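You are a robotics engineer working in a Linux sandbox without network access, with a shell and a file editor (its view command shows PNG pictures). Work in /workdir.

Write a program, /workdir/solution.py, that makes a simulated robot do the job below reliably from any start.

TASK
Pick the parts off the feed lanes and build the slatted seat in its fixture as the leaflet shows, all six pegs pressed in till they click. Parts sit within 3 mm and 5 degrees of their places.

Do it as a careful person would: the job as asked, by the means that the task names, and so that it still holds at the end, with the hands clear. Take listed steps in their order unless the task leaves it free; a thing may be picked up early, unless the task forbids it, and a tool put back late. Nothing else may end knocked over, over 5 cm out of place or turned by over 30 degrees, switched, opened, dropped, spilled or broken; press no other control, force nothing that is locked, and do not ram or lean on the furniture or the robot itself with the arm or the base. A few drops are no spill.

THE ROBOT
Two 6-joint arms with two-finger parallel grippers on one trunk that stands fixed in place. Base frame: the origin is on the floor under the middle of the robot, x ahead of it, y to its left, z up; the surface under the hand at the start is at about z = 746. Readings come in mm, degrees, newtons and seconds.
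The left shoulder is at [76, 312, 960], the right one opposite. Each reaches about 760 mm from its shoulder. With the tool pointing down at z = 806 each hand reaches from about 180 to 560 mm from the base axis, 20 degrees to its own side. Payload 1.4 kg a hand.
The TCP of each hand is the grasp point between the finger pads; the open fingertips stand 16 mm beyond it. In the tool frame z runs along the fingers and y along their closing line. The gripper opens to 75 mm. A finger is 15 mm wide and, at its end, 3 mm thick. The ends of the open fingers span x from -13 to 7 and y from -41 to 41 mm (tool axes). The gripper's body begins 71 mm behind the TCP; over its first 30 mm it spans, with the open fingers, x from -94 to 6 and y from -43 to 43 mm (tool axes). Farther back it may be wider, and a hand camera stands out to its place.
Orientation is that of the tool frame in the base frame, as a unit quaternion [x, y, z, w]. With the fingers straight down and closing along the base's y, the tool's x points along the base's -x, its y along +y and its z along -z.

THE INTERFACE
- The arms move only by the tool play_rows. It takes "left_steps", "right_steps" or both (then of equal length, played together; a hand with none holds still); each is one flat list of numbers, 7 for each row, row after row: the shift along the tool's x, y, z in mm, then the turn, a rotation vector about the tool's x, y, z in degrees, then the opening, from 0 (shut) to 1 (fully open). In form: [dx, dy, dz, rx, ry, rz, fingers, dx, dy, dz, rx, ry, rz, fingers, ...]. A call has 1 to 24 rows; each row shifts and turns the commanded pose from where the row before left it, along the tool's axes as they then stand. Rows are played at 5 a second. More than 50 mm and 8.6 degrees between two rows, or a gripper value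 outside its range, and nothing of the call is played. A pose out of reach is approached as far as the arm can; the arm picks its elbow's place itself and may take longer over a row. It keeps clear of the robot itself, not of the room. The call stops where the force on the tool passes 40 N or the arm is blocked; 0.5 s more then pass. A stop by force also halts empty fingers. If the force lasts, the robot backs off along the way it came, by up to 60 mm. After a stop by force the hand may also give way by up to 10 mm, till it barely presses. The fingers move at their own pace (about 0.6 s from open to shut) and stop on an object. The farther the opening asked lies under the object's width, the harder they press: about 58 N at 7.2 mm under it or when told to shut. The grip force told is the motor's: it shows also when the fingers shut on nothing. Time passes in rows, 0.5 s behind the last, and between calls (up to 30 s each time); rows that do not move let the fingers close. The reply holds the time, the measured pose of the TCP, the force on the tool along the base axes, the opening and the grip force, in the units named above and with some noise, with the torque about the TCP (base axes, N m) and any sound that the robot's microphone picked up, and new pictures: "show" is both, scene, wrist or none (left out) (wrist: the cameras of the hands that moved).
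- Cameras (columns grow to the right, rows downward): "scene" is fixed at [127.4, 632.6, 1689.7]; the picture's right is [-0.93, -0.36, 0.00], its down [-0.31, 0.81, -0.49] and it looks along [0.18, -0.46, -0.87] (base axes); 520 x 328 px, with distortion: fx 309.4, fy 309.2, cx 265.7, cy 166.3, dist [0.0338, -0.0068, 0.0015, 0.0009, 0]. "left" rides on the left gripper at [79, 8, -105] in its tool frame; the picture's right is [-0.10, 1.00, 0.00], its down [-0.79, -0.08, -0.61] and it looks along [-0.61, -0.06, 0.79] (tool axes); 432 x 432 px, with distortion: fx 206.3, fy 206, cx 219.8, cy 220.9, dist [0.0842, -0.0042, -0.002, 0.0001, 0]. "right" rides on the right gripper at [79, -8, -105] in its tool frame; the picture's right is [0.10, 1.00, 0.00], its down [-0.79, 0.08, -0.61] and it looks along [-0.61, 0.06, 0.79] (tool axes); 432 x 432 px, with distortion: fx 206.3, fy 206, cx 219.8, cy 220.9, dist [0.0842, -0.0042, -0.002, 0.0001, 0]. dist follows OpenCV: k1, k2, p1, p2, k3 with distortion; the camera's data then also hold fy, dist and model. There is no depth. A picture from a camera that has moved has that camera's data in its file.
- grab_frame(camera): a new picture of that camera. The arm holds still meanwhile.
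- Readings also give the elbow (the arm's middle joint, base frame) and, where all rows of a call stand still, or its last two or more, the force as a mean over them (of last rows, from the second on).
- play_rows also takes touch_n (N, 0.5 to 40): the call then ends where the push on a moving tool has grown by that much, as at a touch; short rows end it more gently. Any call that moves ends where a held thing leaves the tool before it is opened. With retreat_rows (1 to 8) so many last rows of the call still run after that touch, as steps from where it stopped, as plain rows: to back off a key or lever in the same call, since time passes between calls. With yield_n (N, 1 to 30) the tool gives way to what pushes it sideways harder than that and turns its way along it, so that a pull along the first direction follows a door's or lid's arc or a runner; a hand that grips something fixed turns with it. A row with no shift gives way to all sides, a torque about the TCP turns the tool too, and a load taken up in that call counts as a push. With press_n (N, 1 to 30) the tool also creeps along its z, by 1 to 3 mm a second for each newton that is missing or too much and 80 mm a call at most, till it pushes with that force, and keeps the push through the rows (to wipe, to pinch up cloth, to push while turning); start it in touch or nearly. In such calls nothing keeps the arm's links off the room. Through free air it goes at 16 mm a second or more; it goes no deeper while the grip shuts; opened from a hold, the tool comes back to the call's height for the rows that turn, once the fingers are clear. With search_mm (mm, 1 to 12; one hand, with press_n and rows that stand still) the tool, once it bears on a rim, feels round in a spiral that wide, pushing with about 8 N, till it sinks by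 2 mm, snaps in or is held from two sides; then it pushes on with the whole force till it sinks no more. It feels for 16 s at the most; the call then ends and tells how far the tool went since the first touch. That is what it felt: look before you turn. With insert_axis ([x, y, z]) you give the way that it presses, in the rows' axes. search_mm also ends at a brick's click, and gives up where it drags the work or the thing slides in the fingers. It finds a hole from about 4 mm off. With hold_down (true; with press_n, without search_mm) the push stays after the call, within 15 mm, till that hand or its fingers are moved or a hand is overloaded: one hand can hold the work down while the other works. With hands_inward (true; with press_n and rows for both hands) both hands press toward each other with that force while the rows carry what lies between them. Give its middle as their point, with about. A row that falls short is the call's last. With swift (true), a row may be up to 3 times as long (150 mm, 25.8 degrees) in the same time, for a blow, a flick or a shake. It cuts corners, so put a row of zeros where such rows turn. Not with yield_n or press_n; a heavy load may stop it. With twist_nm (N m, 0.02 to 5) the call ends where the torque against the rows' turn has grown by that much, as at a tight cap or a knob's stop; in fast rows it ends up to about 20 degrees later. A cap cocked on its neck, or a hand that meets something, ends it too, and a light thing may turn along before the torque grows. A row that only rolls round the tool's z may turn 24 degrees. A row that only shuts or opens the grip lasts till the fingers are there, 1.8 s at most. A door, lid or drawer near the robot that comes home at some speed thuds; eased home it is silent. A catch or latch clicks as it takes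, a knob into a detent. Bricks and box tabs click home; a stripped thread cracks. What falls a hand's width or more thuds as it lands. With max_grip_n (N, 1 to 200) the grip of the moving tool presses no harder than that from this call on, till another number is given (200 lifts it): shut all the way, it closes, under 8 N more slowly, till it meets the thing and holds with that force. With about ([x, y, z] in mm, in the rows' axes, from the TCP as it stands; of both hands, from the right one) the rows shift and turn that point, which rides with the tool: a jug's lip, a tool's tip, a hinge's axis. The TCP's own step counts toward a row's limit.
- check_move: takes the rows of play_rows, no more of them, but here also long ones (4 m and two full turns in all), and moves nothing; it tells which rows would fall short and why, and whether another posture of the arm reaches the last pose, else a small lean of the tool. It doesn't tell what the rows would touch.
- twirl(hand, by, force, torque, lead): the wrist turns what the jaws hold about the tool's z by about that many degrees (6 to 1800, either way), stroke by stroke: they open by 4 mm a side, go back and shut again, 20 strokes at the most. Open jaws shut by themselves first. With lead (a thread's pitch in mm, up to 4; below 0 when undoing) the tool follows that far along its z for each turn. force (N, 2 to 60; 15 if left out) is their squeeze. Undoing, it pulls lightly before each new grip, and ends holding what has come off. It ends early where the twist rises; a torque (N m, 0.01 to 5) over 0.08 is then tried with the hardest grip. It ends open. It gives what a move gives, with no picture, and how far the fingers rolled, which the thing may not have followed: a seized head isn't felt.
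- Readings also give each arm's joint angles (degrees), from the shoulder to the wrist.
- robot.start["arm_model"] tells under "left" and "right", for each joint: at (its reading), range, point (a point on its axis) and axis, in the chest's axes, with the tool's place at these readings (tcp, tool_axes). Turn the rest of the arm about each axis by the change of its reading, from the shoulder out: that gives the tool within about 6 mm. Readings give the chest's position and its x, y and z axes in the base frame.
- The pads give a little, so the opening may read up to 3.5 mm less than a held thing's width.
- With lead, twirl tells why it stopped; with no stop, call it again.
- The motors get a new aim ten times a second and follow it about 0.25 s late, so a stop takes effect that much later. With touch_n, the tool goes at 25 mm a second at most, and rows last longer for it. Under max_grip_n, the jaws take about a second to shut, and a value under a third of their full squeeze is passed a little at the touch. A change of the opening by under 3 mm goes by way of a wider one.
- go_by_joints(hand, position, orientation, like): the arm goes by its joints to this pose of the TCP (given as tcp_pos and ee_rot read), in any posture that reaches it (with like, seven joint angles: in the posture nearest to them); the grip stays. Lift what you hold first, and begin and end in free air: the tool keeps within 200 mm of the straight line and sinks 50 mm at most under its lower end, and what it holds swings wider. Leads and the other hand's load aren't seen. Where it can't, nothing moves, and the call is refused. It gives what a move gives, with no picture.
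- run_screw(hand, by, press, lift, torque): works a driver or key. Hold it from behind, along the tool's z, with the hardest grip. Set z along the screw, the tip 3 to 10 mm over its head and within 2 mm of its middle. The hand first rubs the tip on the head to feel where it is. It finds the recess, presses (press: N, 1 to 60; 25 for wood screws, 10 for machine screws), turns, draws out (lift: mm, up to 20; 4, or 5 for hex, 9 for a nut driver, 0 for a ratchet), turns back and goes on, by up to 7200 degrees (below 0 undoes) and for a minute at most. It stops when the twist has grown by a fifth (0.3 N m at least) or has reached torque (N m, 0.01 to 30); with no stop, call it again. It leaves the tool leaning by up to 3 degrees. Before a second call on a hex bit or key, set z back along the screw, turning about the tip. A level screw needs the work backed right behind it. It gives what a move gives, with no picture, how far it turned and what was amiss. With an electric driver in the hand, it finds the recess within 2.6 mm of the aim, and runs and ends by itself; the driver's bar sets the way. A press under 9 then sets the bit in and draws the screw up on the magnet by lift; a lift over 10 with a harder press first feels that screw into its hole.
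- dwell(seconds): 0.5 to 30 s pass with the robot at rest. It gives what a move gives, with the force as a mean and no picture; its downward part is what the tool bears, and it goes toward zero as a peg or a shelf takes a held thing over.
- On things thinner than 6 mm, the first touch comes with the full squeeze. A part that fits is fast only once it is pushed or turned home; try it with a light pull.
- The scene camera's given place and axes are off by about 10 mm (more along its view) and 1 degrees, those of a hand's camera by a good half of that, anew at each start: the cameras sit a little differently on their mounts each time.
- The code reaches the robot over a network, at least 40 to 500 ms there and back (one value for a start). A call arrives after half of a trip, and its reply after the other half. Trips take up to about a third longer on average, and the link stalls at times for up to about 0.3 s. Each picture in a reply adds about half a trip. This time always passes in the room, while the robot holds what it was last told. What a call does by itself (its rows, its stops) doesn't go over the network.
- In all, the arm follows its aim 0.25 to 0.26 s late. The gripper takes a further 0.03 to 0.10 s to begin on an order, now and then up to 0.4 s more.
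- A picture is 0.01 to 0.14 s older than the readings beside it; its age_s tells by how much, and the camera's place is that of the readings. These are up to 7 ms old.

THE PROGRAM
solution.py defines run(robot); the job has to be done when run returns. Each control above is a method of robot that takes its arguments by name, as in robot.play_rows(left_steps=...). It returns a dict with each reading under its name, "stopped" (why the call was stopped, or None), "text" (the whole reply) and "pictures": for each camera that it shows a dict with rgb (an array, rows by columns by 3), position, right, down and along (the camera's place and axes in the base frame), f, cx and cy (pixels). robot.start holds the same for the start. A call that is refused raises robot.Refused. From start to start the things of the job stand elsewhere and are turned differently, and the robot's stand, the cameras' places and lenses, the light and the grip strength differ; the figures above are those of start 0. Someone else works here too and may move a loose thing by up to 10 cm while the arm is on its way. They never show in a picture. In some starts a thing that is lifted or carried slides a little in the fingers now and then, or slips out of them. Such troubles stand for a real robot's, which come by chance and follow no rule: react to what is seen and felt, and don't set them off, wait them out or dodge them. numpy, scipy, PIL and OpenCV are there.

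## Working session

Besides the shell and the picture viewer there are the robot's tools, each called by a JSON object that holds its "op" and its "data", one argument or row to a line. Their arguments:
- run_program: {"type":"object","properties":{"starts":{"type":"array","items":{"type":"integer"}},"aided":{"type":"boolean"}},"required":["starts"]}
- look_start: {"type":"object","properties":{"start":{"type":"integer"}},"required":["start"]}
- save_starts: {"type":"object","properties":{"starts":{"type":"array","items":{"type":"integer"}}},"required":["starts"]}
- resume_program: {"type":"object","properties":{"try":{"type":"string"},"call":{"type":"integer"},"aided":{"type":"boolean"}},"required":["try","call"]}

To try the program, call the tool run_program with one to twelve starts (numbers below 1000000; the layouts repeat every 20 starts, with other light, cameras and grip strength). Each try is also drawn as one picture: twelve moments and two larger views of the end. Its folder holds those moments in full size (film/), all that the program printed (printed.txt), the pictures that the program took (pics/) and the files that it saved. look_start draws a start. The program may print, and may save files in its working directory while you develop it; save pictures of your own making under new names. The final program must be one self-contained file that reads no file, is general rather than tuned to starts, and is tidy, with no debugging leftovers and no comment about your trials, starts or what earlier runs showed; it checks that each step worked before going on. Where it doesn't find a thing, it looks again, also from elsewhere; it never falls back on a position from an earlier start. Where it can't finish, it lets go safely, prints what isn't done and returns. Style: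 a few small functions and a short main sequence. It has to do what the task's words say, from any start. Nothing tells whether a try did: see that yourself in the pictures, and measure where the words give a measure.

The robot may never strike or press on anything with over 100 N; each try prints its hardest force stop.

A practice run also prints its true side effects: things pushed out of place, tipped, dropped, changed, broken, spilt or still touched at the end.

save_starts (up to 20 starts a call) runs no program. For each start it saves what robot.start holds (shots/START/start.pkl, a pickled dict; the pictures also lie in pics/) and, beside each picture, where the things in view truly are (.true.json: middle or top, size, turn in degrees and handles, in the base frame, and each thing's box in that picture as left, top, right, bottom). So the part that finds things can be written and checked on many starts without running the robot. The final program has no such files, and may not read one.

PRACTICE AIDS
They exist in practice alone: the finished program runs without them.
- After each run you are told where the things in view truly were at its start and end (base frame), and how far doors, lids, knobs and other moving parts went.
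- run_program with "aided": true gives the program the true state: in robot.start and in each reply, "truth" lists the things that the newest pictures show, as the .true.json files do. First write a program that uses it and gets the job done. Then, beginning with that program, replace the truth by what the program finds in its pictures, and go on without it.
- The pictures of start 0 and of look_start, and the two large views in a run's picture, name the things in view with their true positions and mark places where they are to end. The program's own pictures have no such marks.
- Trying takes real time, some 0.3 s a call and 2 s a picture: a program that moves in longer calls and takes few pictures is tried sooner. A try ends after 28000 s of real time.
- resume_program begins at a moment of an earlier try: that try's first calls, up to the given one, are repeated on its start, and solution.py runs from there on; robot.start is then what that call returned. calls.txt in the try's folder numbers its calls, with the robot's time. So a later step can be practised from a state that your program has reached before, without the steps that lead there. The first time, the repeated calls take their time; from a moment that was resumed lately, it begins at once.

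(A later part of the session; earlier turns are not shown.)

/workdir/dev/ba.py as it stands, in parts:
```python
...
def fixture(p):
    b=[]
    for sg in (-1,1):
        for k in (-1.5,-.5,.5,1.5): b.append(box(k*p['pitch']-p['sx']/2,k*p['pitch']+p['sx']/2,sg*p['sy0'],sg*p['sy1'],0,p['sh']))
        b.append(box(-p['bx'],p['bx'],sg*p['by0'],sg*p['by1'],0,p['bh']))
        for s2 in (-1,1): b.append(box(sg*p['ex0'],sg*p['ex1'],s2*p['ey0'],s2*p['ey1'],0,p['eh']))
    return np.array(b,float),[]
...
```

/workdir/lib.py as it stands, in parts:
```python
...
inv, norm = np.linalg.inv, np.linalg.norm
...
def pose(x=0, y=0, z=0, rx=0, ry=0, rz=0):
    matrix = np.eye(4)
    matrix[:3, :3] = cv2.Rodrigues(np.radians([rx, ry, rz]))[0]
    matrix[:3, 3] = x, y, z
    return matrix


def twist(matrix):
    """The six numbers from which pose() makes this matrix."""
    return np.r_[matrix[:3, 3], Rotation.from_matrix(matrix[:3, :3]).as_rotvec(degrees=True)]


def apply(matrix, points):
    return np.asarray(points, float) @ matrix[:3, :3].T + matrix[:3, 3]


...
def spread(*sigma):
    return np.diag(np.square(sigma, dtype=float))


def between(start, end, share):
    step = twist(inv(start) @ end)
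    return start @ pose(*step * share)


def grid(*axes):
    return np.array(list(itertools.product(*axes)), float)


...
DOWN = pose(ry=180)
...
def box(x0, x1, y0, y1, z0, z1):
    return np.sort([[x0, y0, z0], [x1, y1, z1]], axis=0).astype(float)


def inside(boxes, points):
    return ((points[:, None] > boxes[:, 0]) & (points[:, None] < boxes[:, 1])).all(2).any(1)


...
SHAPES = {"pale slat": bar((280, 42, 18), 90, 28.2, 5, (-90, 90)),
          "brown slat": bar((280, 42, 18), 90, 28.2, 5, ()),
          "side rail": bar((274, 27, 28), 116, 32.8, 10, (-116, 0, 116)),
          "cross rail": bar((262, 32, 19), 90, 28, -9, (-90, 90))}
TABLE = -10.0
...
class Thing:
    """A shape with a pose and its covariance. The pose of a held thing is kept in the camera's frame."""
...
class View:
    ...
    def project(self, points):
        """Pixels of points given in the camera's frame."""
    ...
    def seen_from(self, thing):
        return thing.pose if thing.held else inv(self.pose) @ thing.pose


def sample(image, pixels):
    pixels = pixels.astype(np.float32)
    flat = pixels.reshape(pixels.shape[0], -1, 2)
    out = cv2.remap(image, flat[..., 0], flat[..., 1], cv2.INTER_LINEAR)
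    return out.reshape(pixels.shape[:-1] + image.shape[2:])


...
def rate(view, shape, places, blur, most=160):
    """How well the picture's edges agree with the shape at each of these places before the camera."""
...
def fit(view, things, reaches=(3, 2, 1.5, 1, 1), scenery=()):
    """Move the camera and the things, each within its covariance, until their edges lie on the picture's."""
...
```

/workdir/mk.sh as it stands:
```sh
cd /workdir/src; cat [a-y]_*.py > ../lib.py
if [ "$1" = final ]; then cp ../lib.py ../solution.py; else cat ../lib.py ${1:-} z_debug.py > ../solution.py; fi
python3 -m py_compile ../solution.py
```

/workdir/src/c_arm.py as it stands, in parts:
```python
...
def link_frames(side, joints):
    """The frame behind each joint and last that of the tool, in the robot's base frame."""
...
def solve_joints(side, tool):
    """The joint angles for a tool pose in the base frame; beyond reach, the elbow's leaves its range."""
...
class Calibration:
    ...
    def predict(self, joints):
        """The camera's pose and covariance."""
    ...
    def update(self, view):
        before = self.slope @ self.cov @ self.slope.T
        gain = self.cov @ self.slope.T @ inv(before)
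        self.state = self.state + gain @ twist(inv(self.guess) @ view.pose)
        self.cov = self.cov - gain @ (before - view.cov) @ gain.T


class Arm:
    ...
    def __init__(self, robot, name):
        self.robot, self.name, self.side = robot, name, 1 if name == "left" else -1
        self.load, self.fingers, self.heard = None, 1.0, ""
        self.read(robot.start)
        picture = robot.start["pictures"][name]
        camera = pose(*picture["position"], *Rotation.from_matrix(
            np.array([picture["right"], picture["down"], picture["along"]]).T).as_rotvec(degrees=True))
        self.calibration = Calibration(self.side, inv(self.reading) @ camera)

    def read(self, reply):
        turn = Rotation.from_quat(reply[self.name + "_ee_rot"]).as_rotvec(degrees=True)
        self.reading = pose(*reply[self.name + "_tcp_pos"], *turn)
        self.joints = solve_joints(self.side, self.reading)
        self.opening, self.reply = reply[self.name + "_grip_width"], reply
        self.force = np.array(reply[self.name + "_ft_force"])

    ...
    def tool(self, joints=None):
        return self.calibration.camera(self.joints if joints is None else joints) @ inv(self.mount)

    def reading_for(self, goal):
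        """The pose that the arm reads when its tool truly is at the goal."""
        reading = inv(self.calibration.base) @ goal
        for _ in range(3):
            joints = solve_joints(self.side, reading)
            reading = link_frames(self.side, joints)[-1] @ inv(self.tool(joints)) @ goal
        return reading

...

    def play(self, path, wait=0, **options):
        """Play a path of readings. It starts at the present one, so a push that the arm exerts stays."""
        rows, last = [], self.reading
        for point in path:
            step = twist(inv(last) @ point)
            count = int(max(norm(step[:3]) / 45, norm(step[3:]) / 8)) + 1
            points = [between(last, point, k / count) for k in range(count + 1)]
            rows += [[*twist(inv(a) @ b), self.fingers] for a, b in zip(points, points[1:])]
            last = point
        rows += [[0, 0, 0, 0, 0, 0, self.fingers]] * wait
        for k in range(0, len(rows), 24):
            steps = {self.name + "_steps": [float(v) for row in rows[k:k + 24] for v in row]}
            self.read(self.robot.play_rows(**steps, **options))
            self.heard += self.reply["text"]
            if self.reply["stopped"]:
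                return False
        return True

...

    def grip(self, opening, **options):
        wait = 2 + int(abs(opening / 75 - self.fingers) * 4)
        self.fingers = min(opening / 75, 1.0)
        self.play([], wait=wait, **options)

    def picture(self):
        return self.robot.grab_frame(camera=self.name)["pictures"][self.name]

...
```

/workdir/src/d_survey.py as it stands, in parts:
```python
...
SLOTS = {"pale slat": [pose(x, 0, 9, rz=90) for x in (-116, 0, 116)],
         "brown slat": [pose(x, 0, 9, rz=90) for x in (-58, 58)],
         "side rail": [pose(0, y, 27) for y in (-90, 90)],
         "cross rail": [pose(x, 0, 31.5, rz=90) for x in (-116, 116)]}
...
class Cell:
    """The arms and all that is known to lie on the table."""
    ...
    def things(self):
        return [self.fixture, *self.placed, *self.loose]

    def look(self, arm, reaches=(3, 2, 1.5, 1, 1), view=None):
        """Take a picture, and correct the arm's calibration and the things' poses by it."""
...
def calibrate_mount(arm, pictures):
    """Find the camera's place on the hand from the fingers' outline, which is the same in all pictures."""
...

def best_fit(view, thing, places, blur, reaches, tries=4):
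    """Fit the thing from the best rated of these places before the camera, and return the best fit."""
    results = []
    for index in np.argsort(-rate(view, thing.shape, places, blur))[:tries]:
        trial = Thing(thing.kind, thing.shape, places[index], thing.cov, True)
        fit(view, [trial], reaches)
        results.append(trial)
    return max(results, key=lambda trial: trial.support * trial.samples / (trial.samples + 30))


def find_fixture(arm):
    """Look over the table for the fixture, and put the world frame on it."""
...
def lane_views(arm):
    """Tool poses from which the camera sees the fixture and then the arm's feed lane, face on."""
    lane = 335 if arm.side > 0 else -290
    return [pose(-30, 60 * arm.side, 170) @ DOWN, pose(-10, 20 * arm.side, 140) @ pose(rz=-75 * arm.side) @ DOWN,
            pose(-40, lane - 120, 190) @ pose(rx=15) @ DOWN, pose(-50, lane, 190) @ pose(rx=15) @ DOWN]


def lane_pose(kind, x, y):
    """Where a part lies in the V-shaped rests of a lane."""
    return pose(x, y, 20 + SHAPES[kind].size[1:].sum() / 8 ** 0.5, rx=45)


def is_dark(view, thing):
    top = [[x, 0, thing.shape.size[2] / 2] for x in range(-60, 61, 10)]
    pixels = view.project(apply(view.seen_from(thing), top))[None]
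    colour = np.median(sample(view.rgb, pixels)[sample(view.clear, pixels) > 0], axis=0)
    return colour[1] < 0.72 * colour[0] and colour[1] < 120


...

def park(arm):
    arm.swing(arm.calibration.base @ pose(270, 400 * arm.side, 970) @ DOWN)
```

View /workdir/v/a.png

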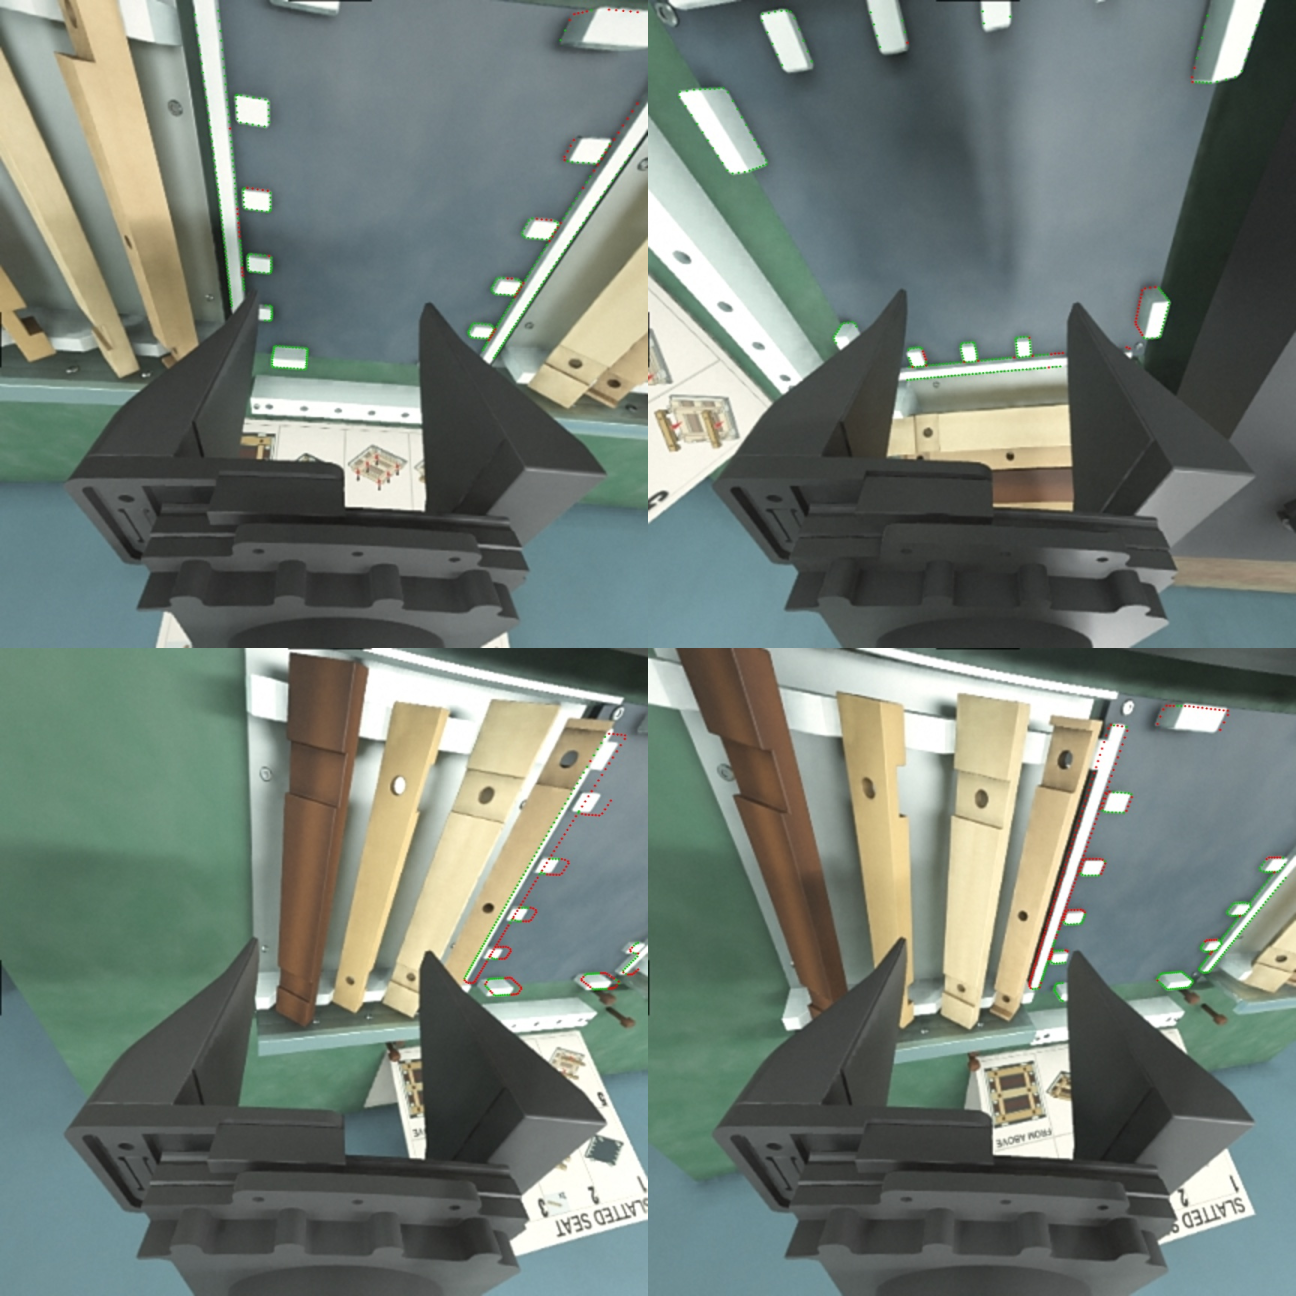

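View /workdir/v/b.png

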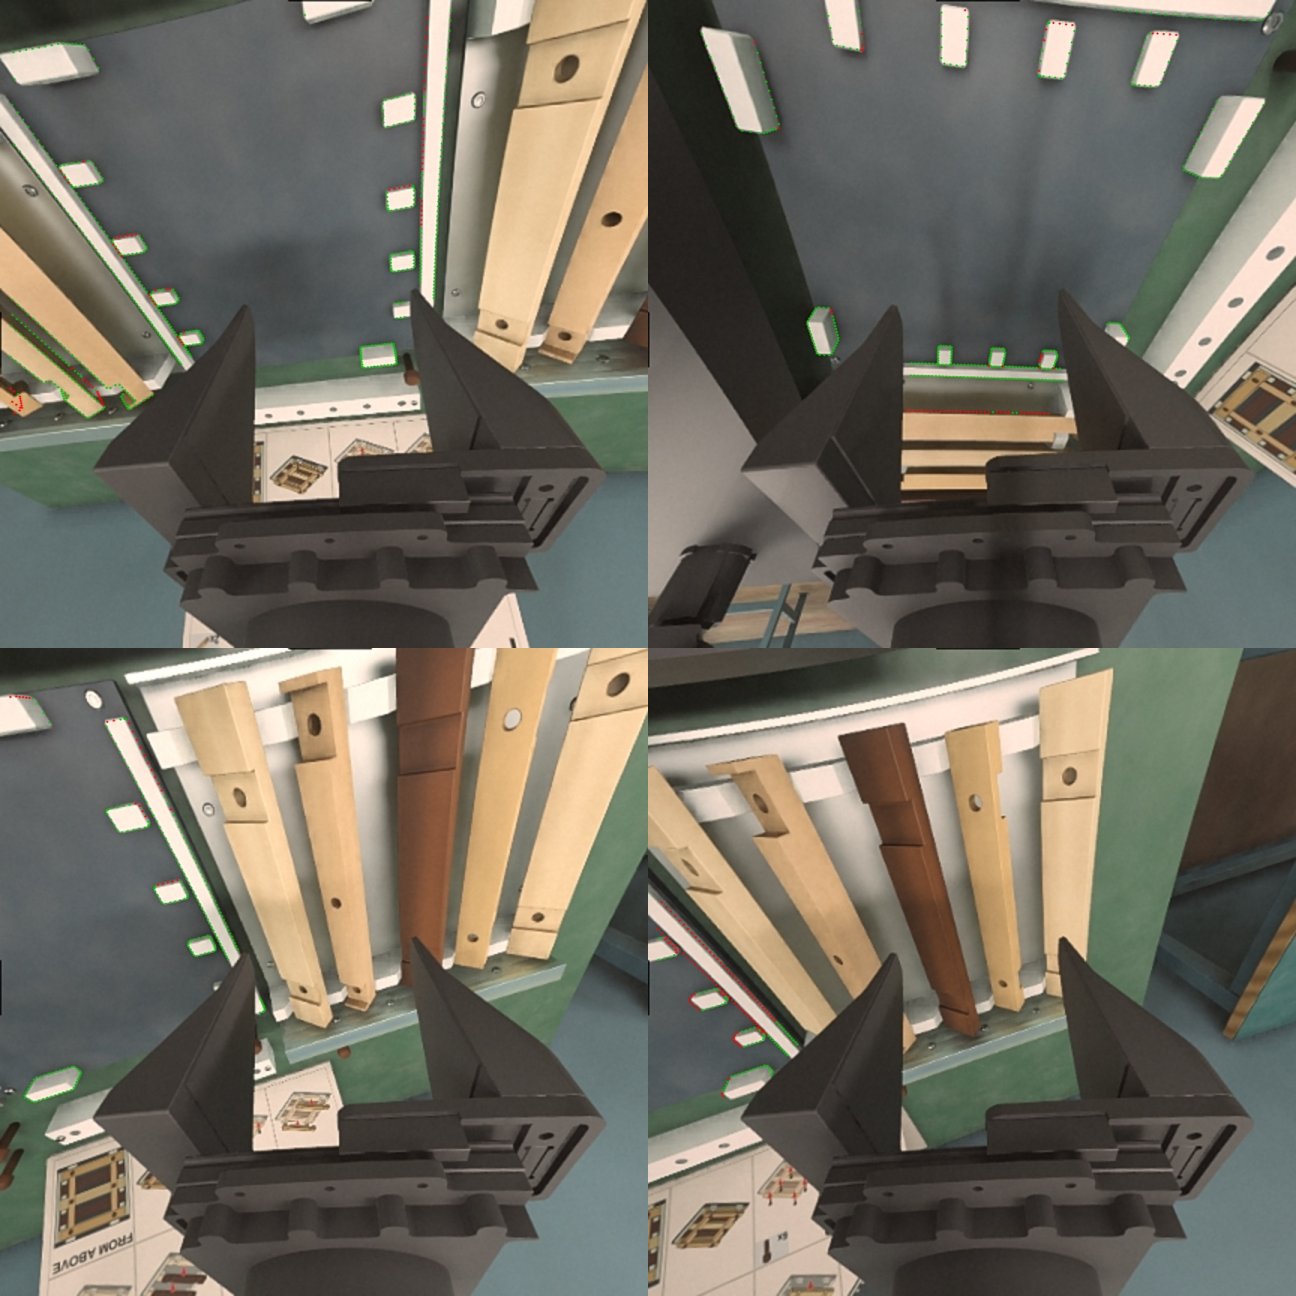

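```bash
cd /workdir && python3 - <<'EOF'
import re
s=open('src/c_arm.py').read()
a=s.index('    def play(self, path'); b=s.index('    def grip(self')
s=s[:a]+'''    def play(self, path, wait=0, free=True, **options):
        """Play a path of readings. In free air the arm's present lag behind its aim is made up for."""
        if free:
            self.lag = inv(self.reading) @ self.aim
        rows = []
        for point in path:
            point = point @ self.lag
            step = twist(inv(self.aim) @ point)
            count = int(max(norm(step[:3]) / 45, norm(step[3:]) / 8)) + 1
            points = [between(self.aim, point, k / count) for k in range(count + 1)]
            rows += [[*twist(inv(a) @ b), self.fingers] for a, b in zip(points, points[1:])]
            self.aim = point
        rows += [[0, 0, 0, 0, 0, 0, self.fingers]] * wait
        for k in range(0, len(rows), 24):
            steps = {self.name + "_steps": [float(v) for row in rows[k:k + 24] for v in row]}
            self.read(self.robot.play_rows(**steps, **options))
            self.heard += self.reply["text"]
            if self.reply["stopped"]:
                self.aim = self.reading @ self.lag
                return False
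        return True

    def move(self, *goals, speed=30, **options):
        """Go through the goals in straight lines, at that many mm a row."""
        path, last = [], self.reading
        for goal in map(self.reading_for, goals):
            count = int(norm(goal[:3, 3] - last[:3, 3]) / speed) + 1
            path += [between(last, goal, (k + 1) / count) for k in range(count)]
            last = goal
        return self.play(path, **options)

    def press(self, *goals, speed=3, **options):
        """Aim through goals that lie beyond what the tool touches: the soft joints turn that into a push."""
        path, last = [], self.aim @ inv(self.lag)
        for goal in map(self.reading_for, goals):
            step = twist(inv(last) @ goal)
            count = int(max(norm(step[:3]), 1.5 * norm(step[3:])) / speed) + 1
            path += [between(last, goal, (k + 1) / count) for k in range(count)]
            last = goal
        return self.play(path, free=False, **options)

    def relax(self):
        self.press(self.tool(), speed=6)

    def swing(self, goal):
        """Go to the goal by the joints, starting and stopping softly."""
        change = solve_joints(self.side, self.reading_for(goal)) - self.joints
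        count = int(max(abs(change[:3]).max() / 4, abs(change).max() / 6)) + 2
        shares = (1 - np.cos(np.linspace(0, np.pi, count + 1)[1:])) / 2
        return self.play([link_frames(self.side, self.joints + change * share)[-1] for share in shares])

    def settle(self, goal, within=0.7, tries=6):
        """Move to the goal, and on against the joints' friction until the readings agree."""
        for _ in range(tries):
            miss = twist(inv(self.tool()) @ goal)
            if norm(miss[:3]) < within and norm(miss[3:]) < 0.5 * within or not self.move(goal):
                break

'''+s[b:]
s=s.replace('''        self.play([], wait=wait, **options)''','''        self.play([], wait=wait, free=False, **options)''')
s=s.replace('''        self.read(robot.start)
        picture''','''        self.read(robot.start)
        self.aim, self.lag = self.reading, np.eye(4)
        picture''')
open('src/c_arm.py','w').write(s)

s=open('src/d_survey.py').read()
a=s.index('def is_dark'); b=s.index('def park')
s=s[:a]+'''def colour_of(view, thing):
    top = [[x, 0, thing.shape.size[2] / 2] for x in range(-70, 71, 10)]
    pixels = view.project(apply(view.seen_from(thing), top))[None]
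    colours = sample(view.rgb, pixels)[sample(view.clear, pixels) > 0]
    return np.median(colours, axis=0) if len(colours) else np.zeros(3)


def scan_lane(view, side):
    """The parts that this view shows on the lane at that side of the fixture."""
    places, fits, parts = grid(range(-12, 13, 6), side * np.arange(170, 540, 2.0)), [], []
    for kind in ("pale slat", "side rail", "cross rail"):
        trials = inv(view.pose) @ np.array([lane_pose(kind, *place) for place in places])
        score = rate(view, SHAPES[kind], trials, 1.2)
        for _ in range(7):
            best = score.argmax()
            score[abs(places[:, 1] - places[best, 1]) < 20] = -np.inf
            fits.append(Thing(kind, SHAPES[kind], trials[best], spread(4, 3, 3, 1.5, 0.5, 0.5), True))
            fit(view, fits[-1:])
    for part in sorted(fits, key=lambda part: -merit(part)):
        part.colour, at = colour_of(view, part), view.pose @ part.pose
        if merit(part) > 0.55 and part.colour[0] > 1.1 * part.colour[2] and apart(at, parts):
            part.pose, part.cov, part.held = at, spread(4, 3, 3, 1.5, 0.7, 0.7), False
            parts.append(part)
    for part in parts:
        if part.kind == "pale slat" and part.colour[1] < 0.65 * max(other.colour[1] for other in parts):
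            part.kind, part.shape = "brown slat", SHAPES["brown slat"]
    print([(p.kind, round(p.pose[1, 3]), round(merit(p), 2), p.colour) for p in parts])
    return parts


def apart(at, things):
    return all(norm((at - thing.pose)[:3, 3]) > 40 for thing in things)


def survey(cell, arm):
    """Calibrate the arm on the fixture and find the parts on its lane."""
    first, seen = find_fixture(arm)
    shots = [(None, arm.joints)]
    for goal in lane_views(arm):
        arm.swing(goal)
        shots.append((arm.picture(), arm.joints))
    calibrate_mount(arm, [picture for picture, _ in shots[1:]])
    arm.calibration.predict(shots[0][1])
    first.pose, first.cov = inv(seen), spread(1, 1, 1, 0.2, 0.2, 0.2)
    arm.calibration.update(first)
    for shot in shots[1:3]:
        cell.look(arm, (4, 3, 2, 1.5, 1, 1), arm.view(*shot))
    for shot in shots[3:]:
        view = arm.view(*shot)
        cell.loose += [part for part in scan_lane(view, arm.side) if apart(part.pose, cell.loose)]
        cell.look(arm, (4, 3, 2, 1.5, 1, 1), view)
    park(arm)


'''+s[b:]
s=s.replace('''    return max(results, key=lambda trial: trial.support * trial.samples / (trial.samples + 30))''','''    return max(results, key=merit)''')
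s=s.replace('''def best_fit(''','''def merit(thing):
    return thing.support * thing.samples / (thing.samples + 20)


def best_fit(''')
s=s.replace('''    lane = 335 if arm.side > 0 else -290
    return [pose(-30, 60 * arm.side, 170) @ DOWN, pose(-10, 20 * arm.side, 140) @ pose(rz=-75 * arm.side) @ DOWN,
            pose(-40, lane - 120, 190) @ pose(rx=15) @ DOWN, pose(-50, lane, 190) @ pose(rx=15) @ DOWN]''','''    lane = (215, 335) if arm.side > 0 else (-270, -370)
    return [pose(-30, 60 * arm.side, 170) @ DOWN, pose(-10, 20 * arm.side, 140) @ pose(rz=-75 * arm.side) @ DOWN,
            *(pose(-45, y, 190) @ pose(rx=15) @ DOWN for y in lane)]''')
open('src/d_survey.py','w').write(s)
EOF
cat > src/e_parts.py <<'EOF'


# ---------------------------------------------------------------- room for the hand

CARRY = 140
FURNITURE = np.array([box(-400, 800, -900, 900, -99, TABLE), box(-151, 151, -160, 160, -99, 0),
                      box(205, 235, -138, 135, -99, 29),
                      *(box(s * 146, s * 171, *ys, -99, 65) for s in (-1, 1) for ys in ((-440, -165), (162, 525)))])


def hand_points(opening):
    """Points on the outside of the fingers, the gripper's body and its camera, in the tool frame."""
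    points = []
    for z in (16, 13, 10, 6, 2, -2, -7, -12, -18, -25, -33, -42, -52, -62):
        thick = np.interp(-z, (-16, -13, -5, 11, 29, 45, 62), (2.5, 3, 4.3, 7.1, 14.7, 21.3, 23))
        back = np.interp(-z, (-16, -2.5, 10, 26, 62), (-7, -17, -25, -36, -80))
        for x, y in ((7, 0), (7, thick), (back / 2, 0), (back / 2, 0.8 * thick), (back, 0), (back, 0.5 * thick)):
            points += [(x, side * (opening / 2 + y), z) for side in (-1, 1)]
    return np.vstack([points, grid((-94, -60, -27, 6), (-50, -25, 0, 25, 50), (-71, -101)),
                      grid((60, 80, 100), (-30, 0, 30), (-95, -125))])


def distance(boxes, points):
    """The least distance from the points to the boxes, negative inside."""
    beyond = np.maximum(boxes[:, 0] - points[:, None], points[:, None] - boxes[:, 1])
    return (norm(np.maximum(beyond, 0), axis=2) + np.minimum(beyond.max(2), 0)).min()


def clearance(points, things):
    return min(distance(FURNITURE, points), *(distance(t.shape.boxes, apply(inv(t.pose), points)) for t in things))


# ---------------------------------------------------------------- slats and rails

def raised(at, height):
    return pose(z=height) @ at


def backed(tool, by):
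    return tool @ pose(z=-by)


def plan_part(arm, part, slot):
    """The best grasp (in the part's frame) and the way round in the slot, with a score for ease of reach."""
    plans = []
    for turn, offset, pitch in itertools.product((0, 180), (38, 0, -38), (0, 10, -10, 20, -20)):
        grasp = pose(rz=turn) @ pose(-offset, 0, part.shape.size[2] / 2 + 1.5) @ DOWN @ pose(ry=pitch)
        pick = min(arm.slack(part.pose @ grasp), arm.slack(raised(part.pose @ grasp, 70)), 10)
        for goal in (slot, slot @ pose(rz=180)) if pick > 0 else ():
            slack = min(pick, arm.slack(goal @ grasp), arm.slack(raised(goal @ grasp, 60)))
            plans.append((slack - 0.04 * (38 - offset) - 0.15 * abs(pitch), grasp, goal))
    return max(plans, key=lambda plan: plan[0], default=(-99, None, None))


def next_part(cell, kind):
    """Share out the loose parts of this kind to the free slots, and return the job that is to be done first."""
    parts = [part for part in cell.loose if part.kind == kind]
    slots = [slot for slot in SLOTS[kind] if apart(slot, [p for p in cell.placed if p.kind == kind])]
    jobs = [[max(((*plan_part(arm, part, slot), arm, part) for arm in cell.arms), key=lambda job: job[0])
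             for slot in slots] for part in parts]
    shares = ([row[k] for row, k in zip(jobs, order)] for order in itertools.permutations(range(len(slots))))
    share = max(shares, key=lambda share: sum(min(job[0], 0) * 10 + job[0] for job in share))
    print([(round(j[0], 1), j[3].name, twist(j[2]).round(), twist(j[1]).round()) for j in share])
    return min(share, key=lambda job: job[4].pose[1, 3])[1:]


def ease_in(cell, part, grasp, opening):
    """Roll and shift the grasp a little, so that the open fingers pass between the part and its neighbours."""
    points = hand_points(opening)
    options = [(grasp @ pose(0, shift, 8, rx=roll) @ pose(z=-8), abs(roll) / 8 + abs(shift) / 10)
               for roll in (-12, -8, -4, 0, 4, 8, 12) for shift in range(-4, 5)]
    score = lambda option: min(clearance(apply(part.pose @ option[0], points), cell.things()), 5) - option[1]
    best = max(options, key=score)
    print("ease", twist(inv(grasp) @ best[0]), score(best) + best[1])
    return best[0]


def travel(arm, goal):
    """Go up to the carrying height, over, and stop above the goal."""
    here = arm.tool()
    if here[2, 3] < CARRY - 15:
        arm.move(raised(here, CARRY - here[2, 3]))
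    return arm.swing(raised(goal, max(CARRY - goal[2, 3], 0)))


def pick_part(cell, arm, part, grasp):
    opening = part.shape.size[1] + 14
    arm.fingers = opening / 75
    approach = ease_in(cell, part, grasp, opening)
    travel(arm, backed(part.pose @ approach, 50))
    for gap in (60, 26):
        arm.settle(backed(part.pose @ approach, gap), 2, 3)
        part.cov = part.cov + spread(1, 1, 1, 0.5, 0.2, 0.2)
        cell.look(arm)
    arm.settle(backed(part.pose @ approach, 20), 1)
    arm.settle(part.pose @ approach, 1, 3)
    cell.look(arm)
    print("at grasp", twist(inv(part.pose @ approach) @ arm.tool()))
    arm.grip(0)
    print("opening", arm.opening)
    cell.loose.remove(part)
    held = twist(inv(arm.tool()) @ part.pose @ grasp) * [1, 0, 1, 0, 1, 0]
    arm.load = Thing(part.kind, part.shape, inv(arm.mount) @ pose(*held) @ inv(grasp), spread(2, 1, 2, 3, 2, 1), True)
    arm.move(raised(arm.tool(), 15), speed=6)
    arm.move(raised(arm.tool(), 60))
    cell.look(arm, (5, 4, 3, 2, 1.5, 1))
    print("in hand", twist(arm.mount @ arm.load.pose @ grasp))


def holding(arm, at):
    """The tool pose that puts the held thing at this pose."""
    return at @ inv(arm.mount @ arm.load.pose)


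def check_load(cell, arm):
    """Look, and return where the held thing is."""
    arm.load.cov = arm.load.cov + spread(0.7, 0.3, 0.7, 1, 1, 0.3)
    return cell.look(arm).pose @ arm.load.pose


def seat_part(cell, arm, slot):
    """Lower the part askew with one corner first, slide it up against the stops, and level it."""
    size, lead = arm.load.shape.size, np.array([-1 if slot[0, 3] < -100 and arm.load.kind == "pale slat" else 1, 1, 0])
    along, across, _ = slot[:3, :3].T @ lead
    pitch = -2.5 if arm.load.kind == "cross rail" else 1.0

    def at(slide, height, tilt):
        askew = pose(rx=-7 * across * tilt, ry=pitch * along * tilt)
        return holding(arm, pose(*lead * slide + [0, 0, height]) @ slot @ askew)

    for height in (45, 28):
        arm.settle(at(-2.5, height, 1), 1.5, 3)
        check_load(cell, arm)
    arm.settle(at(-2.5, 22, 1))
    print("hover", twist(inv(slot) @ check_load(cell, arm)))
    arm.settle(at(-2.5, 20, 1))
    arm.press(at(-2.5, 2, 1))
    print("down", twist(inv(slot) @ check_load(cell, arm)), arm.force)
    arm.press(at(7, 0, 1))
    print("slid", twist(inv(slot) @ check_load(cell, arm)), arm.force)
    arm.press(at(7, -3, 0), at(3, -10, 0))
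    print("level", twist(inv(slot) @ check_load(cell, arm)), arm.force)
    arm.relax()
    now = check_load(cell, arm)
    print("relaxed", twist(inv(slot) @ now), arm.force)
    arm.grip(size[1] + 9)
    part, arm.load = Thing(arm.load.kind, arm.load.shape, now, spread(1, 1, 1, 1, 0.5, 0.5)), None
    cell.placed.append(part)
    arm.move(raised(arm.tool(), 20), speed=7)
    arm.move(raised(arm.tool(), 50))
    cell.look(arm)
    print("RESULT", part.kind, twist(inv(slot) @ part.pose))


def build(cell, kind):
    arm_grasp = next_part(cell, kind)
    grasp, slot, arm, part = arm_grasp
    for other in cell.arms:
        if other is not arm:
            park(other)
    pick_part(cell, arm, part, grasp)
    travel(arm, holding(arm, slot))
    seat_part(cell, arm, slot)
EOF
cat > src/y_main.py <<'EOF'


def run(robot):
    cell = Cell(robot)
    for arm in cell.arms:
        park(arm)
    for arm in cell.arms:
        survey(cell, arm)
    for part in cell.loose:
        print(part.kind, twist(part.pose))
    for kind in ["pale slat"] * 3:
        build(cell, kind)
EOF
python3 - <<'EOF'
s=open('/workdir/src/d_survey.py').read()
s=s.replace('''    arm.swing(arm.calibration.base @ pose(270, 400 * arm.side, 970) @ DOWN)''','''    goal = arm.calibration.base @ pose(270, 400 * arm.side, 970) @ DOWN
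    if norm((goal - arm.tool())[:3, 3]) > 40:
        travel(arm, goal)''')
open('/workdir/src/d_survey.py','w').write(s)
EOF
sh mk.sh
```

```text
(no output)
```

{"op": "run_program", "data": {
  "starts": [1],
  "aided": true
}}

```text
start 1: the program ran to its end; ended at 209 s after 167 calls; force stops 0; side effects: seat slat1 is still touched; seat slat5 is still touched; picture: runs/007_start1/film.png
truly, at the start (base frame, mm): pale seat slat middle [380.0, 528.0, 791.0], turned 0.0 degrees; brown seat slat middle [380.0, 393.0, 791.0], turned 0.0 degrees; pale seat slat middle [380.0, -209.0, 791.0], turned 0.0 degrees; brown seat slat middle [380.0, -344.0, 791.0], turned 0.0 degrees; pale seat slat middle [380.0, 258.0, 791.0], turned 0.0 degrees; square side rail middle [380.0, 317.0, 789.0], turned 0.0 degrees; square side rail middle [380.0, -150.0, 789.0], turned 0.0 degrees; flat cross rail middle [380.0, 457.0, 788.0], turned 0.0 degrees; flat cross rail middle [380.0, -280.0, 788.0], turned 0.0 degrees; brown peg middle [624.0, 262.0, 762.0], turned 38.0 degrees; brown peg middle [592.0, -143.0, 762.0], turned 34.0 degrees; brown peg middle [648.0, 6.0, 762.0], turned -39.0 degrees; brown peg middle [581.0, 251.0, 762.0], turned 68.0 degrees; brown peg middle [547.0, -12.0, 762.0], turned 31.0 degrees; brown peg middle [547.0, 68.0, 762.0], turned -145.0 degrees
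truly, at the end (base frame, mm): pale seat slat middle [411.0, 63.0, 774.0], turned -90.0 degrees; brown seat slat middle [380.0, 393.0, 791.0], turned 0.0 degrees; pale seat slat middle [265.0, 50.0, 763.0], turned 90.0 degrees; brown seat slat middle [380.0, -344.0, 791.0], turned 0.0 degrees; pale seat slat middle [380.0, 50.0, 759.0], turned 90.0 degrees; square side rail middle [380.0, 317.0, 789.0], turned 0.0 degrees; square side rail middle [380.0, -150.0, 789.0], turned 0.0 degrees; flat cross rail middle [380.0, 457.0, 788.0], turned 0.0 degrees; flat cross rail middle [380.0, -280.0, 788.0], turned 0.0 degrees; brown peg middle [624.0, 262.0, 762.0], turned 38.0 degrees; brown peg middle [592.0, -143.0, 762.0], turned 34.0 degrees; brown peg middle [648.0, 6.0, 762.0], turned -39.0 degrees; brown peg middle [581.0, 251.0, 762.0], turned 68.0 degrees; brown peg middle [547.0, -12.0, 762.0], turned 31.0 degrees; brown peg middle [547.0, 68.0, 762.0], turned -145.0 degrees; leaflet middle [774.0, 50.0, 873.0], turned -90.0 degrees
the arm can: row 1 (row 1: joint 4 at its end (1 is at the shoulder); short by 11.0 mm and 4.0 degrees)
  [call 147 t=186.2] left hand out of reach, approached as far as the arm can: row 1 (row 1: joint 4 at its end (1 is at the shoulder); short by 6.0 mm and 3.0 degrees)
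  [call 148 t=187.1] left hand out of reach, approached as far as the arm can: row 1 (row 1: joint 4 at its end (1 is at the shoulder); short by 8.0 mm and 3.0 degrees)
  look39 left t=187.1 c=149 innov [-0.8 -0.3  0.6  0.  -0.2 -0.1] fi0.80/145 pa0.64/149 pa0.85/132 pa*0.97/71
hover [-17.01  -8.36  47.41  -0.74  -4.03   3.42]
  [call 150 t=188.5] left hand out of reach, approached as far as the arm can: row 1 (row 1: joint 4 at its end (1 is at the shoulder); short by 5.0 mm and 3.0 degrees)
  [call 151 t=189.6] left hand out of reach, approached as far as the arm can: row 1 (row 1: joint 4 at its end (1 is at the shoulder); short by 4.0 mm and 3.0 degrees)
  [call 153 t=191.5] left hand out of reach, approached as far as the arm can: row 1 (row 1: joint 4 at its end (1 is at the shoulder); short by 5.0 mm and 3.0 degrees)
  [call 154 t=192.4] left hand out of reach, approached as far as the arm can: row 1 (row 1: joint 4 at its end (1 is at the shoulder); short by 5.0 mm and 3.0 degrees)
  [call 155 t=193.2] left hand out of reach, approached as far as the arm can: row 1 (row 1: joint 4 at its end (1 is at the shoulder); short by 7.0 mm and 3.0 degrees)
  [call 156 t=194.6] left hand out of reach, approached as far as the arm can: row 4 (row 4: joint 4 at its end (1 is at the shoulder); short by 5.0 mm and 0.0 degrees)
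  look40 left t=194.6 c=157 innov [ 0.2  1.4  0.6 -0.3  0.   0.2] fi0.75/142 pa0.69/174 pa0.82/130 pa*0.97/71
down [-25.8  -12.26  51.08  -3.36  -7.07   4.95] [-1.5  0.5 -1.8]
  look41 left t=196.5 c=159 innov [ 0.1  0.7  0.5  0.  -0.2  0.1] fi0.90/177 pa0.73/203 pa0.82/121 pa*0.97/71
slid [-39.85 -24.96  47.64  -4.91  -7.04   5.39] [ 2.  -1.5 -1.6]
  look42 left t=199.0 c=161 innov [ 0.9  1.  -0.3 -0.1  0.1  0.1] fi0.92/217 pa0.84/225 pa0.91/153 si0.46/27 pa*0.98/72
level [-68.19   9.46  96.84   0.96  -8.07   9.05] [-6.2  2.9 -1.8]
  look43 left t=204.2 c=163 innov [-0.8 -1.5 -1.4  0.2  0.2  0. ] fi0.76/135 pa0.62/100 pa1.00/49 pa*0.98/72
relaxed [-17.15 -81.42  30.75   8.32  -5.4   -0.77] [ 2.9 -0.9 -0.9]
  look44 left t=208.4 c=167 innov [ 1.4 -0.3 -3.2  0.4  0.3  0.2] fi0.73/64 pa0.69/64 pa0.95/56 pa0.35/67
RESULT pale slat [-17.25 -80.42  30.52   8.25  -5.31  -0.36]
```

```bash
cd /workdir && cut -c1-220 runs/007_start1/printed.txt | grep -v "out of reach" | head -110; grep -c "out of reach" runs/007_start1/printed.txt
```

```text
  look1 right t=23.9 c=11 innov [-3.3  3.7  0.2 -0.  -0.  -0. ] fi0.93/402
  look2 right t=23.9 c=11 innov [-1.  -1.6  0.   0.2  0.4  0.3] fi0.80/261
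[('pale slat', -265, np.float64(0.91), array([226.81, 223.86, 181.97], dtype=float32)), ('side rail', -206, np.float64(0.89), array([223.31, 211.94, 164.74], dtype=float32)), ('cross rail', -336, np.float64(0.87), array(
  look3 right t=23.9 c=11 innov [-1.   1.6  1.   0.1  0.7  0.1] fi0.62/503 pa0.99/226 si0.97/246 cr1.00/143 br0.93/153
[('cross rail', -336, np.float64(0.91), array([193.4 , 179.94, 126.88], dtype=float32)), ('brown slat', -400, np.float64(0.82), array([115.44,  85.06,  56.75], dtype=float32)), ('side rail', -207, np.float64(0.8), array(
  look4 right t=23.9 c=11 innov [-0.   2.3  1.3 -0.1  0.5  0.2] fi0.55/293 pa0.95/248 si0.92/157 cr1.00/212 br0.94/149
  look5 left t=47.8 c=22 innov [-0.9  2.1 -1.6  0.1 -0.3  0. ] fi0.88/439 pa0.46/51 si0.99/85
  look6 left t=47.8 c=22 innov [ 1.5 -2.7  0.2 -0.1  0.1 -0.3] fi0.91/340 si0.86/7
[('pale slat', 211, np.float64(0.89), array([208.7 , 196.66, 156.43], dtype=float32)), ('side rail', 269, np.float64(0.88), array([210.19, 185.56, 139.92], dtype=float32)), ('brown slat', 346, np.float64(0.84), array([12
  look7 left t=47.8 c=22 innov [-0.3  2.4  1.9 -0.4 -0.2 -0.1] fi0.99/206 pa0.97/257 si0.95/248 br0.98/173 pa0.99/108 cr0.98/81
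[('cross rail', 410, np.float64(0.9), array([208.43, 183.27, 127.66], dtype=float32)), ('side rail', 270, np.float64(0.86), array([195.94, 172.21, 125.55], dtype=float32)), ('brown slat', 346, np.float64(0.86), array([10
  look8 left t=47.8 c=22 innov [ 1.1  1.3 -0.7 -0.  -0.4 -0.3] fi0.97/210 pa0.98/172 si0.96/164 br0.95/229 pa0.98/127 cr0.99/214
pale slat [  -0.17 -261.68   40.17   46.71   -0.41    0.13]
side rail [   0.1  -201.9    37.75   46.53   -0.19    0.06]
cross rail [   0.16 -333.36   36.48   46.21   -0.26    0.12]
brown slat [   3.01 -397.41   37.22   46.     -0.06    0.1 ]
pale slat [ -0.27 208.68  40.6   46.71  -0.21   0.15]
side rail [ -0.39 267.58  39.15  45.77  -0.19   0.17]
brown slat [ -0.44 344.23  39.74  46.97  -0.47   0.12]
pale slat [ -0.67 479.93  40.86  44.99  -0.38  -0.06]
cross rail [ -0.54 408.16  37.3   45.26  -0.22   0.11]
[(10.0, 'right', array([-116.,    0.,    9.,    0.,    0.,   90.]), array([-38.,   0.,  10.,   0., 180.,   0.])), (10.0, 'right', array([ 0.,  0.,  9.,  0.,  0., 90.]), array([-38.,   0.,  10.,   0., 180.,   0.])), (10.0
ease [ 0.    4.66  0.17 12.   -0.    0.  ] 3.107787983303892
  look9 right t=59.6 c=27 innov [-0.3 -0.1  2.2 -0.2  0.5  0.2] fi0.67/285 pa0.88/111 si0.86/107 cr0.98/89 br0.96/39 pa0.57/150 si0.96/25 br0.87/28 cr0.43/7
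  look10 right t=61.7 c=30 innov [-0.8  0.1 -0.4 -0.  -0.   0.3] fi0.74/247 pa0.70/111 si0.97/71 cr0.94/76 br0.97/11 pa0.73/131 si1.00/18 br0.89/13
  look11 right t=67.0 c=37 innov [-0.   0.   0.2  0.   0.   0.1] fi0.76/213 pa0.88/90 si0.97/41 cr0.94/55 pa0.86/116 si0.80/7
at grasp [-0.29  0.68  0.22 -0.15 -0.06 -0.19]
opening 43.9
  look12 right t=71.3 c=41 innov [-0.3  0.   0.3 -0.1  0.1  0. ] fi0.73/281 cr0.94/110 br0.87/31 pa0.91/179 si0.99/42 br0.93/38 pa1.00/22 cr0.67/15 pa*0.93/75
in hand [-0.11 -1.01  0.67 -6.75  0.45  0.8 ]
  look13 right t=79.6 c=46 innov [-1.4 -2.3  0.3  0.1 -0.  -0.3] fi0.85/156 pa*0.98/74
  look14 right t=80.8 c=48 innov [-0.4 -1.   0.4  0.1  0.  -0. ] fi0.84/134 pa1.00/6 pa*0.98/74
  look15 right t=82.0 c=50 innov [-0.2 -0.   0.2 -0.  -0.  -0.1] fi0.87/133 pa1.00/6 pa*0.97/74
hover [-1.68 -2.63 22.64 -6.48  0.79  0.18]
  look16 right t=84.9 c=53 innov [-0.3 -0.1  0.2  0.  -0.1 -0.1] fi0.88/104 pa0.92/13 pa*0.94/74
down [-0.7  -2.51  6.22 -7.1   0.25 -0.08] [-0.7 -2.   1.5]
  look17 right t=87.0 c=55 innov [-0.7 -0.1  0.3  0.2 -0.1  0.1] fi0.79/103 pa1.00/12 pa*0.86/75
slid [ 0.03 -2.23  4.32 -9.13  1.6  -0.73] [ 1.4 -4.5  0.9]
  look18 right t=89.5 c=57 innov [ 0.5  1.4 -0.2 -0.1  0.1 -0.1] fi0.88/41 pa0.53/22 si0.73/6 pa*0.93/76
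level [ 0.17 -0.88  4.16 -2.96  0.39 -0.21] [-1.9  0.2  6.5]
  look19 right t=91.0 c=59 innov [-0.4 -0.3  0.9  0.   0.1  0. ] fi0.90/41 pa0.59/22 si0.95/6 pa*0.93/76
relaxed [ 0.31 -0.7   4.62 -3.17  0.38 -0.08] [ 0.1 -1.5  0.5]
  look20 right t=95.3 c=63 innov [ 0.6  0.3  0.8  0.2 -0.1 -0.1] fi0.85/181 pa0.87/163
RESULT pale slat [-0.05 -0.91  4.3  -3.27  0.05  0.03]
[(10.0, 'right', array([ 0.,  0.,  9.,  0.,  0., 90.]), array([-38.,   0.,  10.,   0., 180.,   0.])), (10.0, 'left', array([116.,   0.,   9.,  -0.,  -0., -90.]), array([-38.,   0.,  10.,   0., 180.,   0.]))]
ease [0. 0. 0. 0. 0. 0.] 5.0
  look21 right t=105.4 c=67 innov [-0.2 -0.7  1.4 -0.3  0.5 -0.6] fi0.93/115 pa0.48/17 pa0.99/163 si0.98/117 br0.90/74 pa1.00/120 cr0.85/66
  look22 right t=108.5 c=71 innov [-0.7  1.6  1.1 -0.3 -0.2 -0.1] fi0.87/83 pa0.38/8 pa0.92/111 si0.94/79 br0.94/66 pa0.98/105 cr0.94/59
  look23 right t=112.2 c=76 innov [-0.3  1.3  0.3 -0.1  0.2 -0.2] fi0.81/72 pa0.91/95 si0.91/46 br1.00/58 pa0.95/92 cr0.95/49
at grasp [-1.09  1.38 -1.13 -0.19 -0.25 -0.19]
opening 41.9
  look24 right t=116.4 c=80 innov [-1.4 -1.   0.9  0.1 -0.1 -0.2] fi0.88/131 br0.95/47 pa0.95/127 cr0.92/70 pa*0.97/72
in hand [1.71 0.64 0.08 0.39 0.57 0.42]
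  look25 right t=125.9 c=86 innov [-1.   1.7  0.4 -0.2  0.1  0.1] fi0.63/62 pa0.59/133 pa*0.99/70
  look26 right t=127.9 c=89 innov [-0.4  0.7  0.2 -0.2  0.1  0.1] fi0.56/43 pa0.53/118 pa*1.00/71
  look27 right t=133.2 c=96 innov [-0.4 -0.6 -0.3  0.   0.   0.2] fi0.53/43 pa0.51/102 pa*0.99/69
hover [-4.1   1.74 21.28  6.92  1.05 -0.28]
  look28 right t=138.6 c=102 innov [ 0.7 -0.3 -0.8 -0.2 -0.2 -0.1] fi0.65/43 pa0.38/73 pa*0.95/69
down [-1.98  2.19  7.19  6.55  0.33  0.1 ] [-0.1  0.3  0. ]
  look29 right t=140.6 c=104 innov [ 0.3  0.3  0.  -0.1 -0.   0.1] fi0.70/27 pa0.43/73 pa*0.96/69
slid [ 1.32 -0.98  4.26  8.22  1.34  0.03] [ 0.4 -1.   0.1]
  look30 right t=143.2 c=106 innov [ 0.7  0.7  0.1 -0.  -0.3  0.1] fi1.00/14 pa0.54/46 pa*0.98/69
level [ 0.8  -0.41 -2.15  0.69  0.04 -0.11] [-0.4  1.6  3.4]
  look31 right t=144.5 c=108 innov [-0.3  0.   0.4  0.1 -0.2 -0. ] fi0.77/13 pa0.76/46 pa*0.97/70
relaxed [-0.32 -0.53 -1.68  0.66  0.01 -0.15] [-1.2 -2.  -0.6]
  look32 right t=148.4 c=112 innov [-0.2  1.   0.2  0.2  0.2  0. ] fi0.69/118 pa0.76/129 pa0.92/163
RESULT pale slat [-0.04 -0.68 -0.77  0.7  -0.28  0.03]
[(10.0, 'left', array([116.,   0.,   9.,  -0.,  -0., -90.]), array([-38.,   0.,  10.,   0., 180.,   0.]))]
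ease [ 0.    3.66  0.17 12.   -0.    0.  ] 4.172777580143518
  look33 left t=157.9 c=117 innov [ 0.5  0.2  0.4 -0.2  0.1 -0.2] si1.00/25 br0.98/55 pa0.96/180 cr0.98/100
  look34 left t=160.8 c=121 innov [-0.5  0.6  0.1 -0.2 -0.1 -0. ] si1.00/15 br0.91/34 pa0.98/114 cr0.96/88
  look35 left t=165.3 c=127 innov [-0.5  0.2  0.3 -0.1 -0.  -0. ] br1.00/10 pa0.97/90 cr0.88/71
at grasp [ 0.25 -1.04  1.14 -0.11  0.04  0.01]
opening 44.3
  look36 left t=169.6 c=131 innov [ 0.1  0.1  0.2 -0.1 -0.1  0. ] si0.95/21 br0.93/44 cr0.99/114 pa*0.77/54
in hand [-0.62 -0.88 -0.14 -4.78  0.03  0.17]
  look37 left t=178.9 c=138 innov [ 1.1 -1.3  0.5 -0.1  0.1 -0.1] fi0.87/130 pa0.64/144 pa0.85/161 pa*0.96/54
  look38 left t=181.7 c=142 innov [ 0.5 -0.6 -0.5 -0.   0.  -0.1] fi0.84/119 pa0.68/134 pa0.82/145 pa*0.97/68
  look39 left t=187.1 c=149 innov [-0.8 -0.3  0.6  0.  -0.2 -0.1] fi0.80/145 pa0.64/149 pa0.85/132 pa*0.97/71
hover [-17.01  -8.36  47.41  -0.74  -4.03   3.42]
  look40 left t=194.6 c=157 innov [ 0.2  1.4  0.6 -0.3  0.   0.2] fi0.75/142 pa0.69/174 pa0.82/130 pa*0.97/71
down [-25.8  -12.26  51.08  -3.36  -7.07   4.95] [-1.5  0.5 -1.8]
  look41 left t=196.5 c=159 innov [ 0.1  0.7  0.5  0.  -0.2  0.1] fi0.90/177 pa0.73/203 pa0.82/121 pa*0.97/71
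slid [-39.85 -24.96  47.64  -4.91  -7.04   5.39] [ 2.  -1.5 -1.6]
  look42 left t=199.0 c=161 innov [ 0.9  1.  -0.3 -0.1  0.1  0.1] fi0.92/217 pa0.84/225 pa0.91/153 si0.46/27 pa*0.98/72
level [-68.19   9.46  96.84   0.96  -8.07   9.05] [-6.2  2.9 -1.8]
  look43 left t=204.2 c=163 innov [-0.8 -1.5 -1.4  0.2  0.2  0. ] fi0.76/135 pa0.62/100 pa1.00/49 pa*0.98/72
relaxed [-17.15 -81.42  30.75   8.32  -5.4   -0.77] [ 2.9 -0.9 -0.9]
  look44 left t=208.4 c=167 innov [ 1.4 -0.3 -3.2  0.4  0.3  0.2] fi0.73/64 pa0.69/64 pa0.95/56 pa0.35/67
RESULT pale slat [-17.25 -80.42  30.52   8.25  -5.31  -0.36]
19
```

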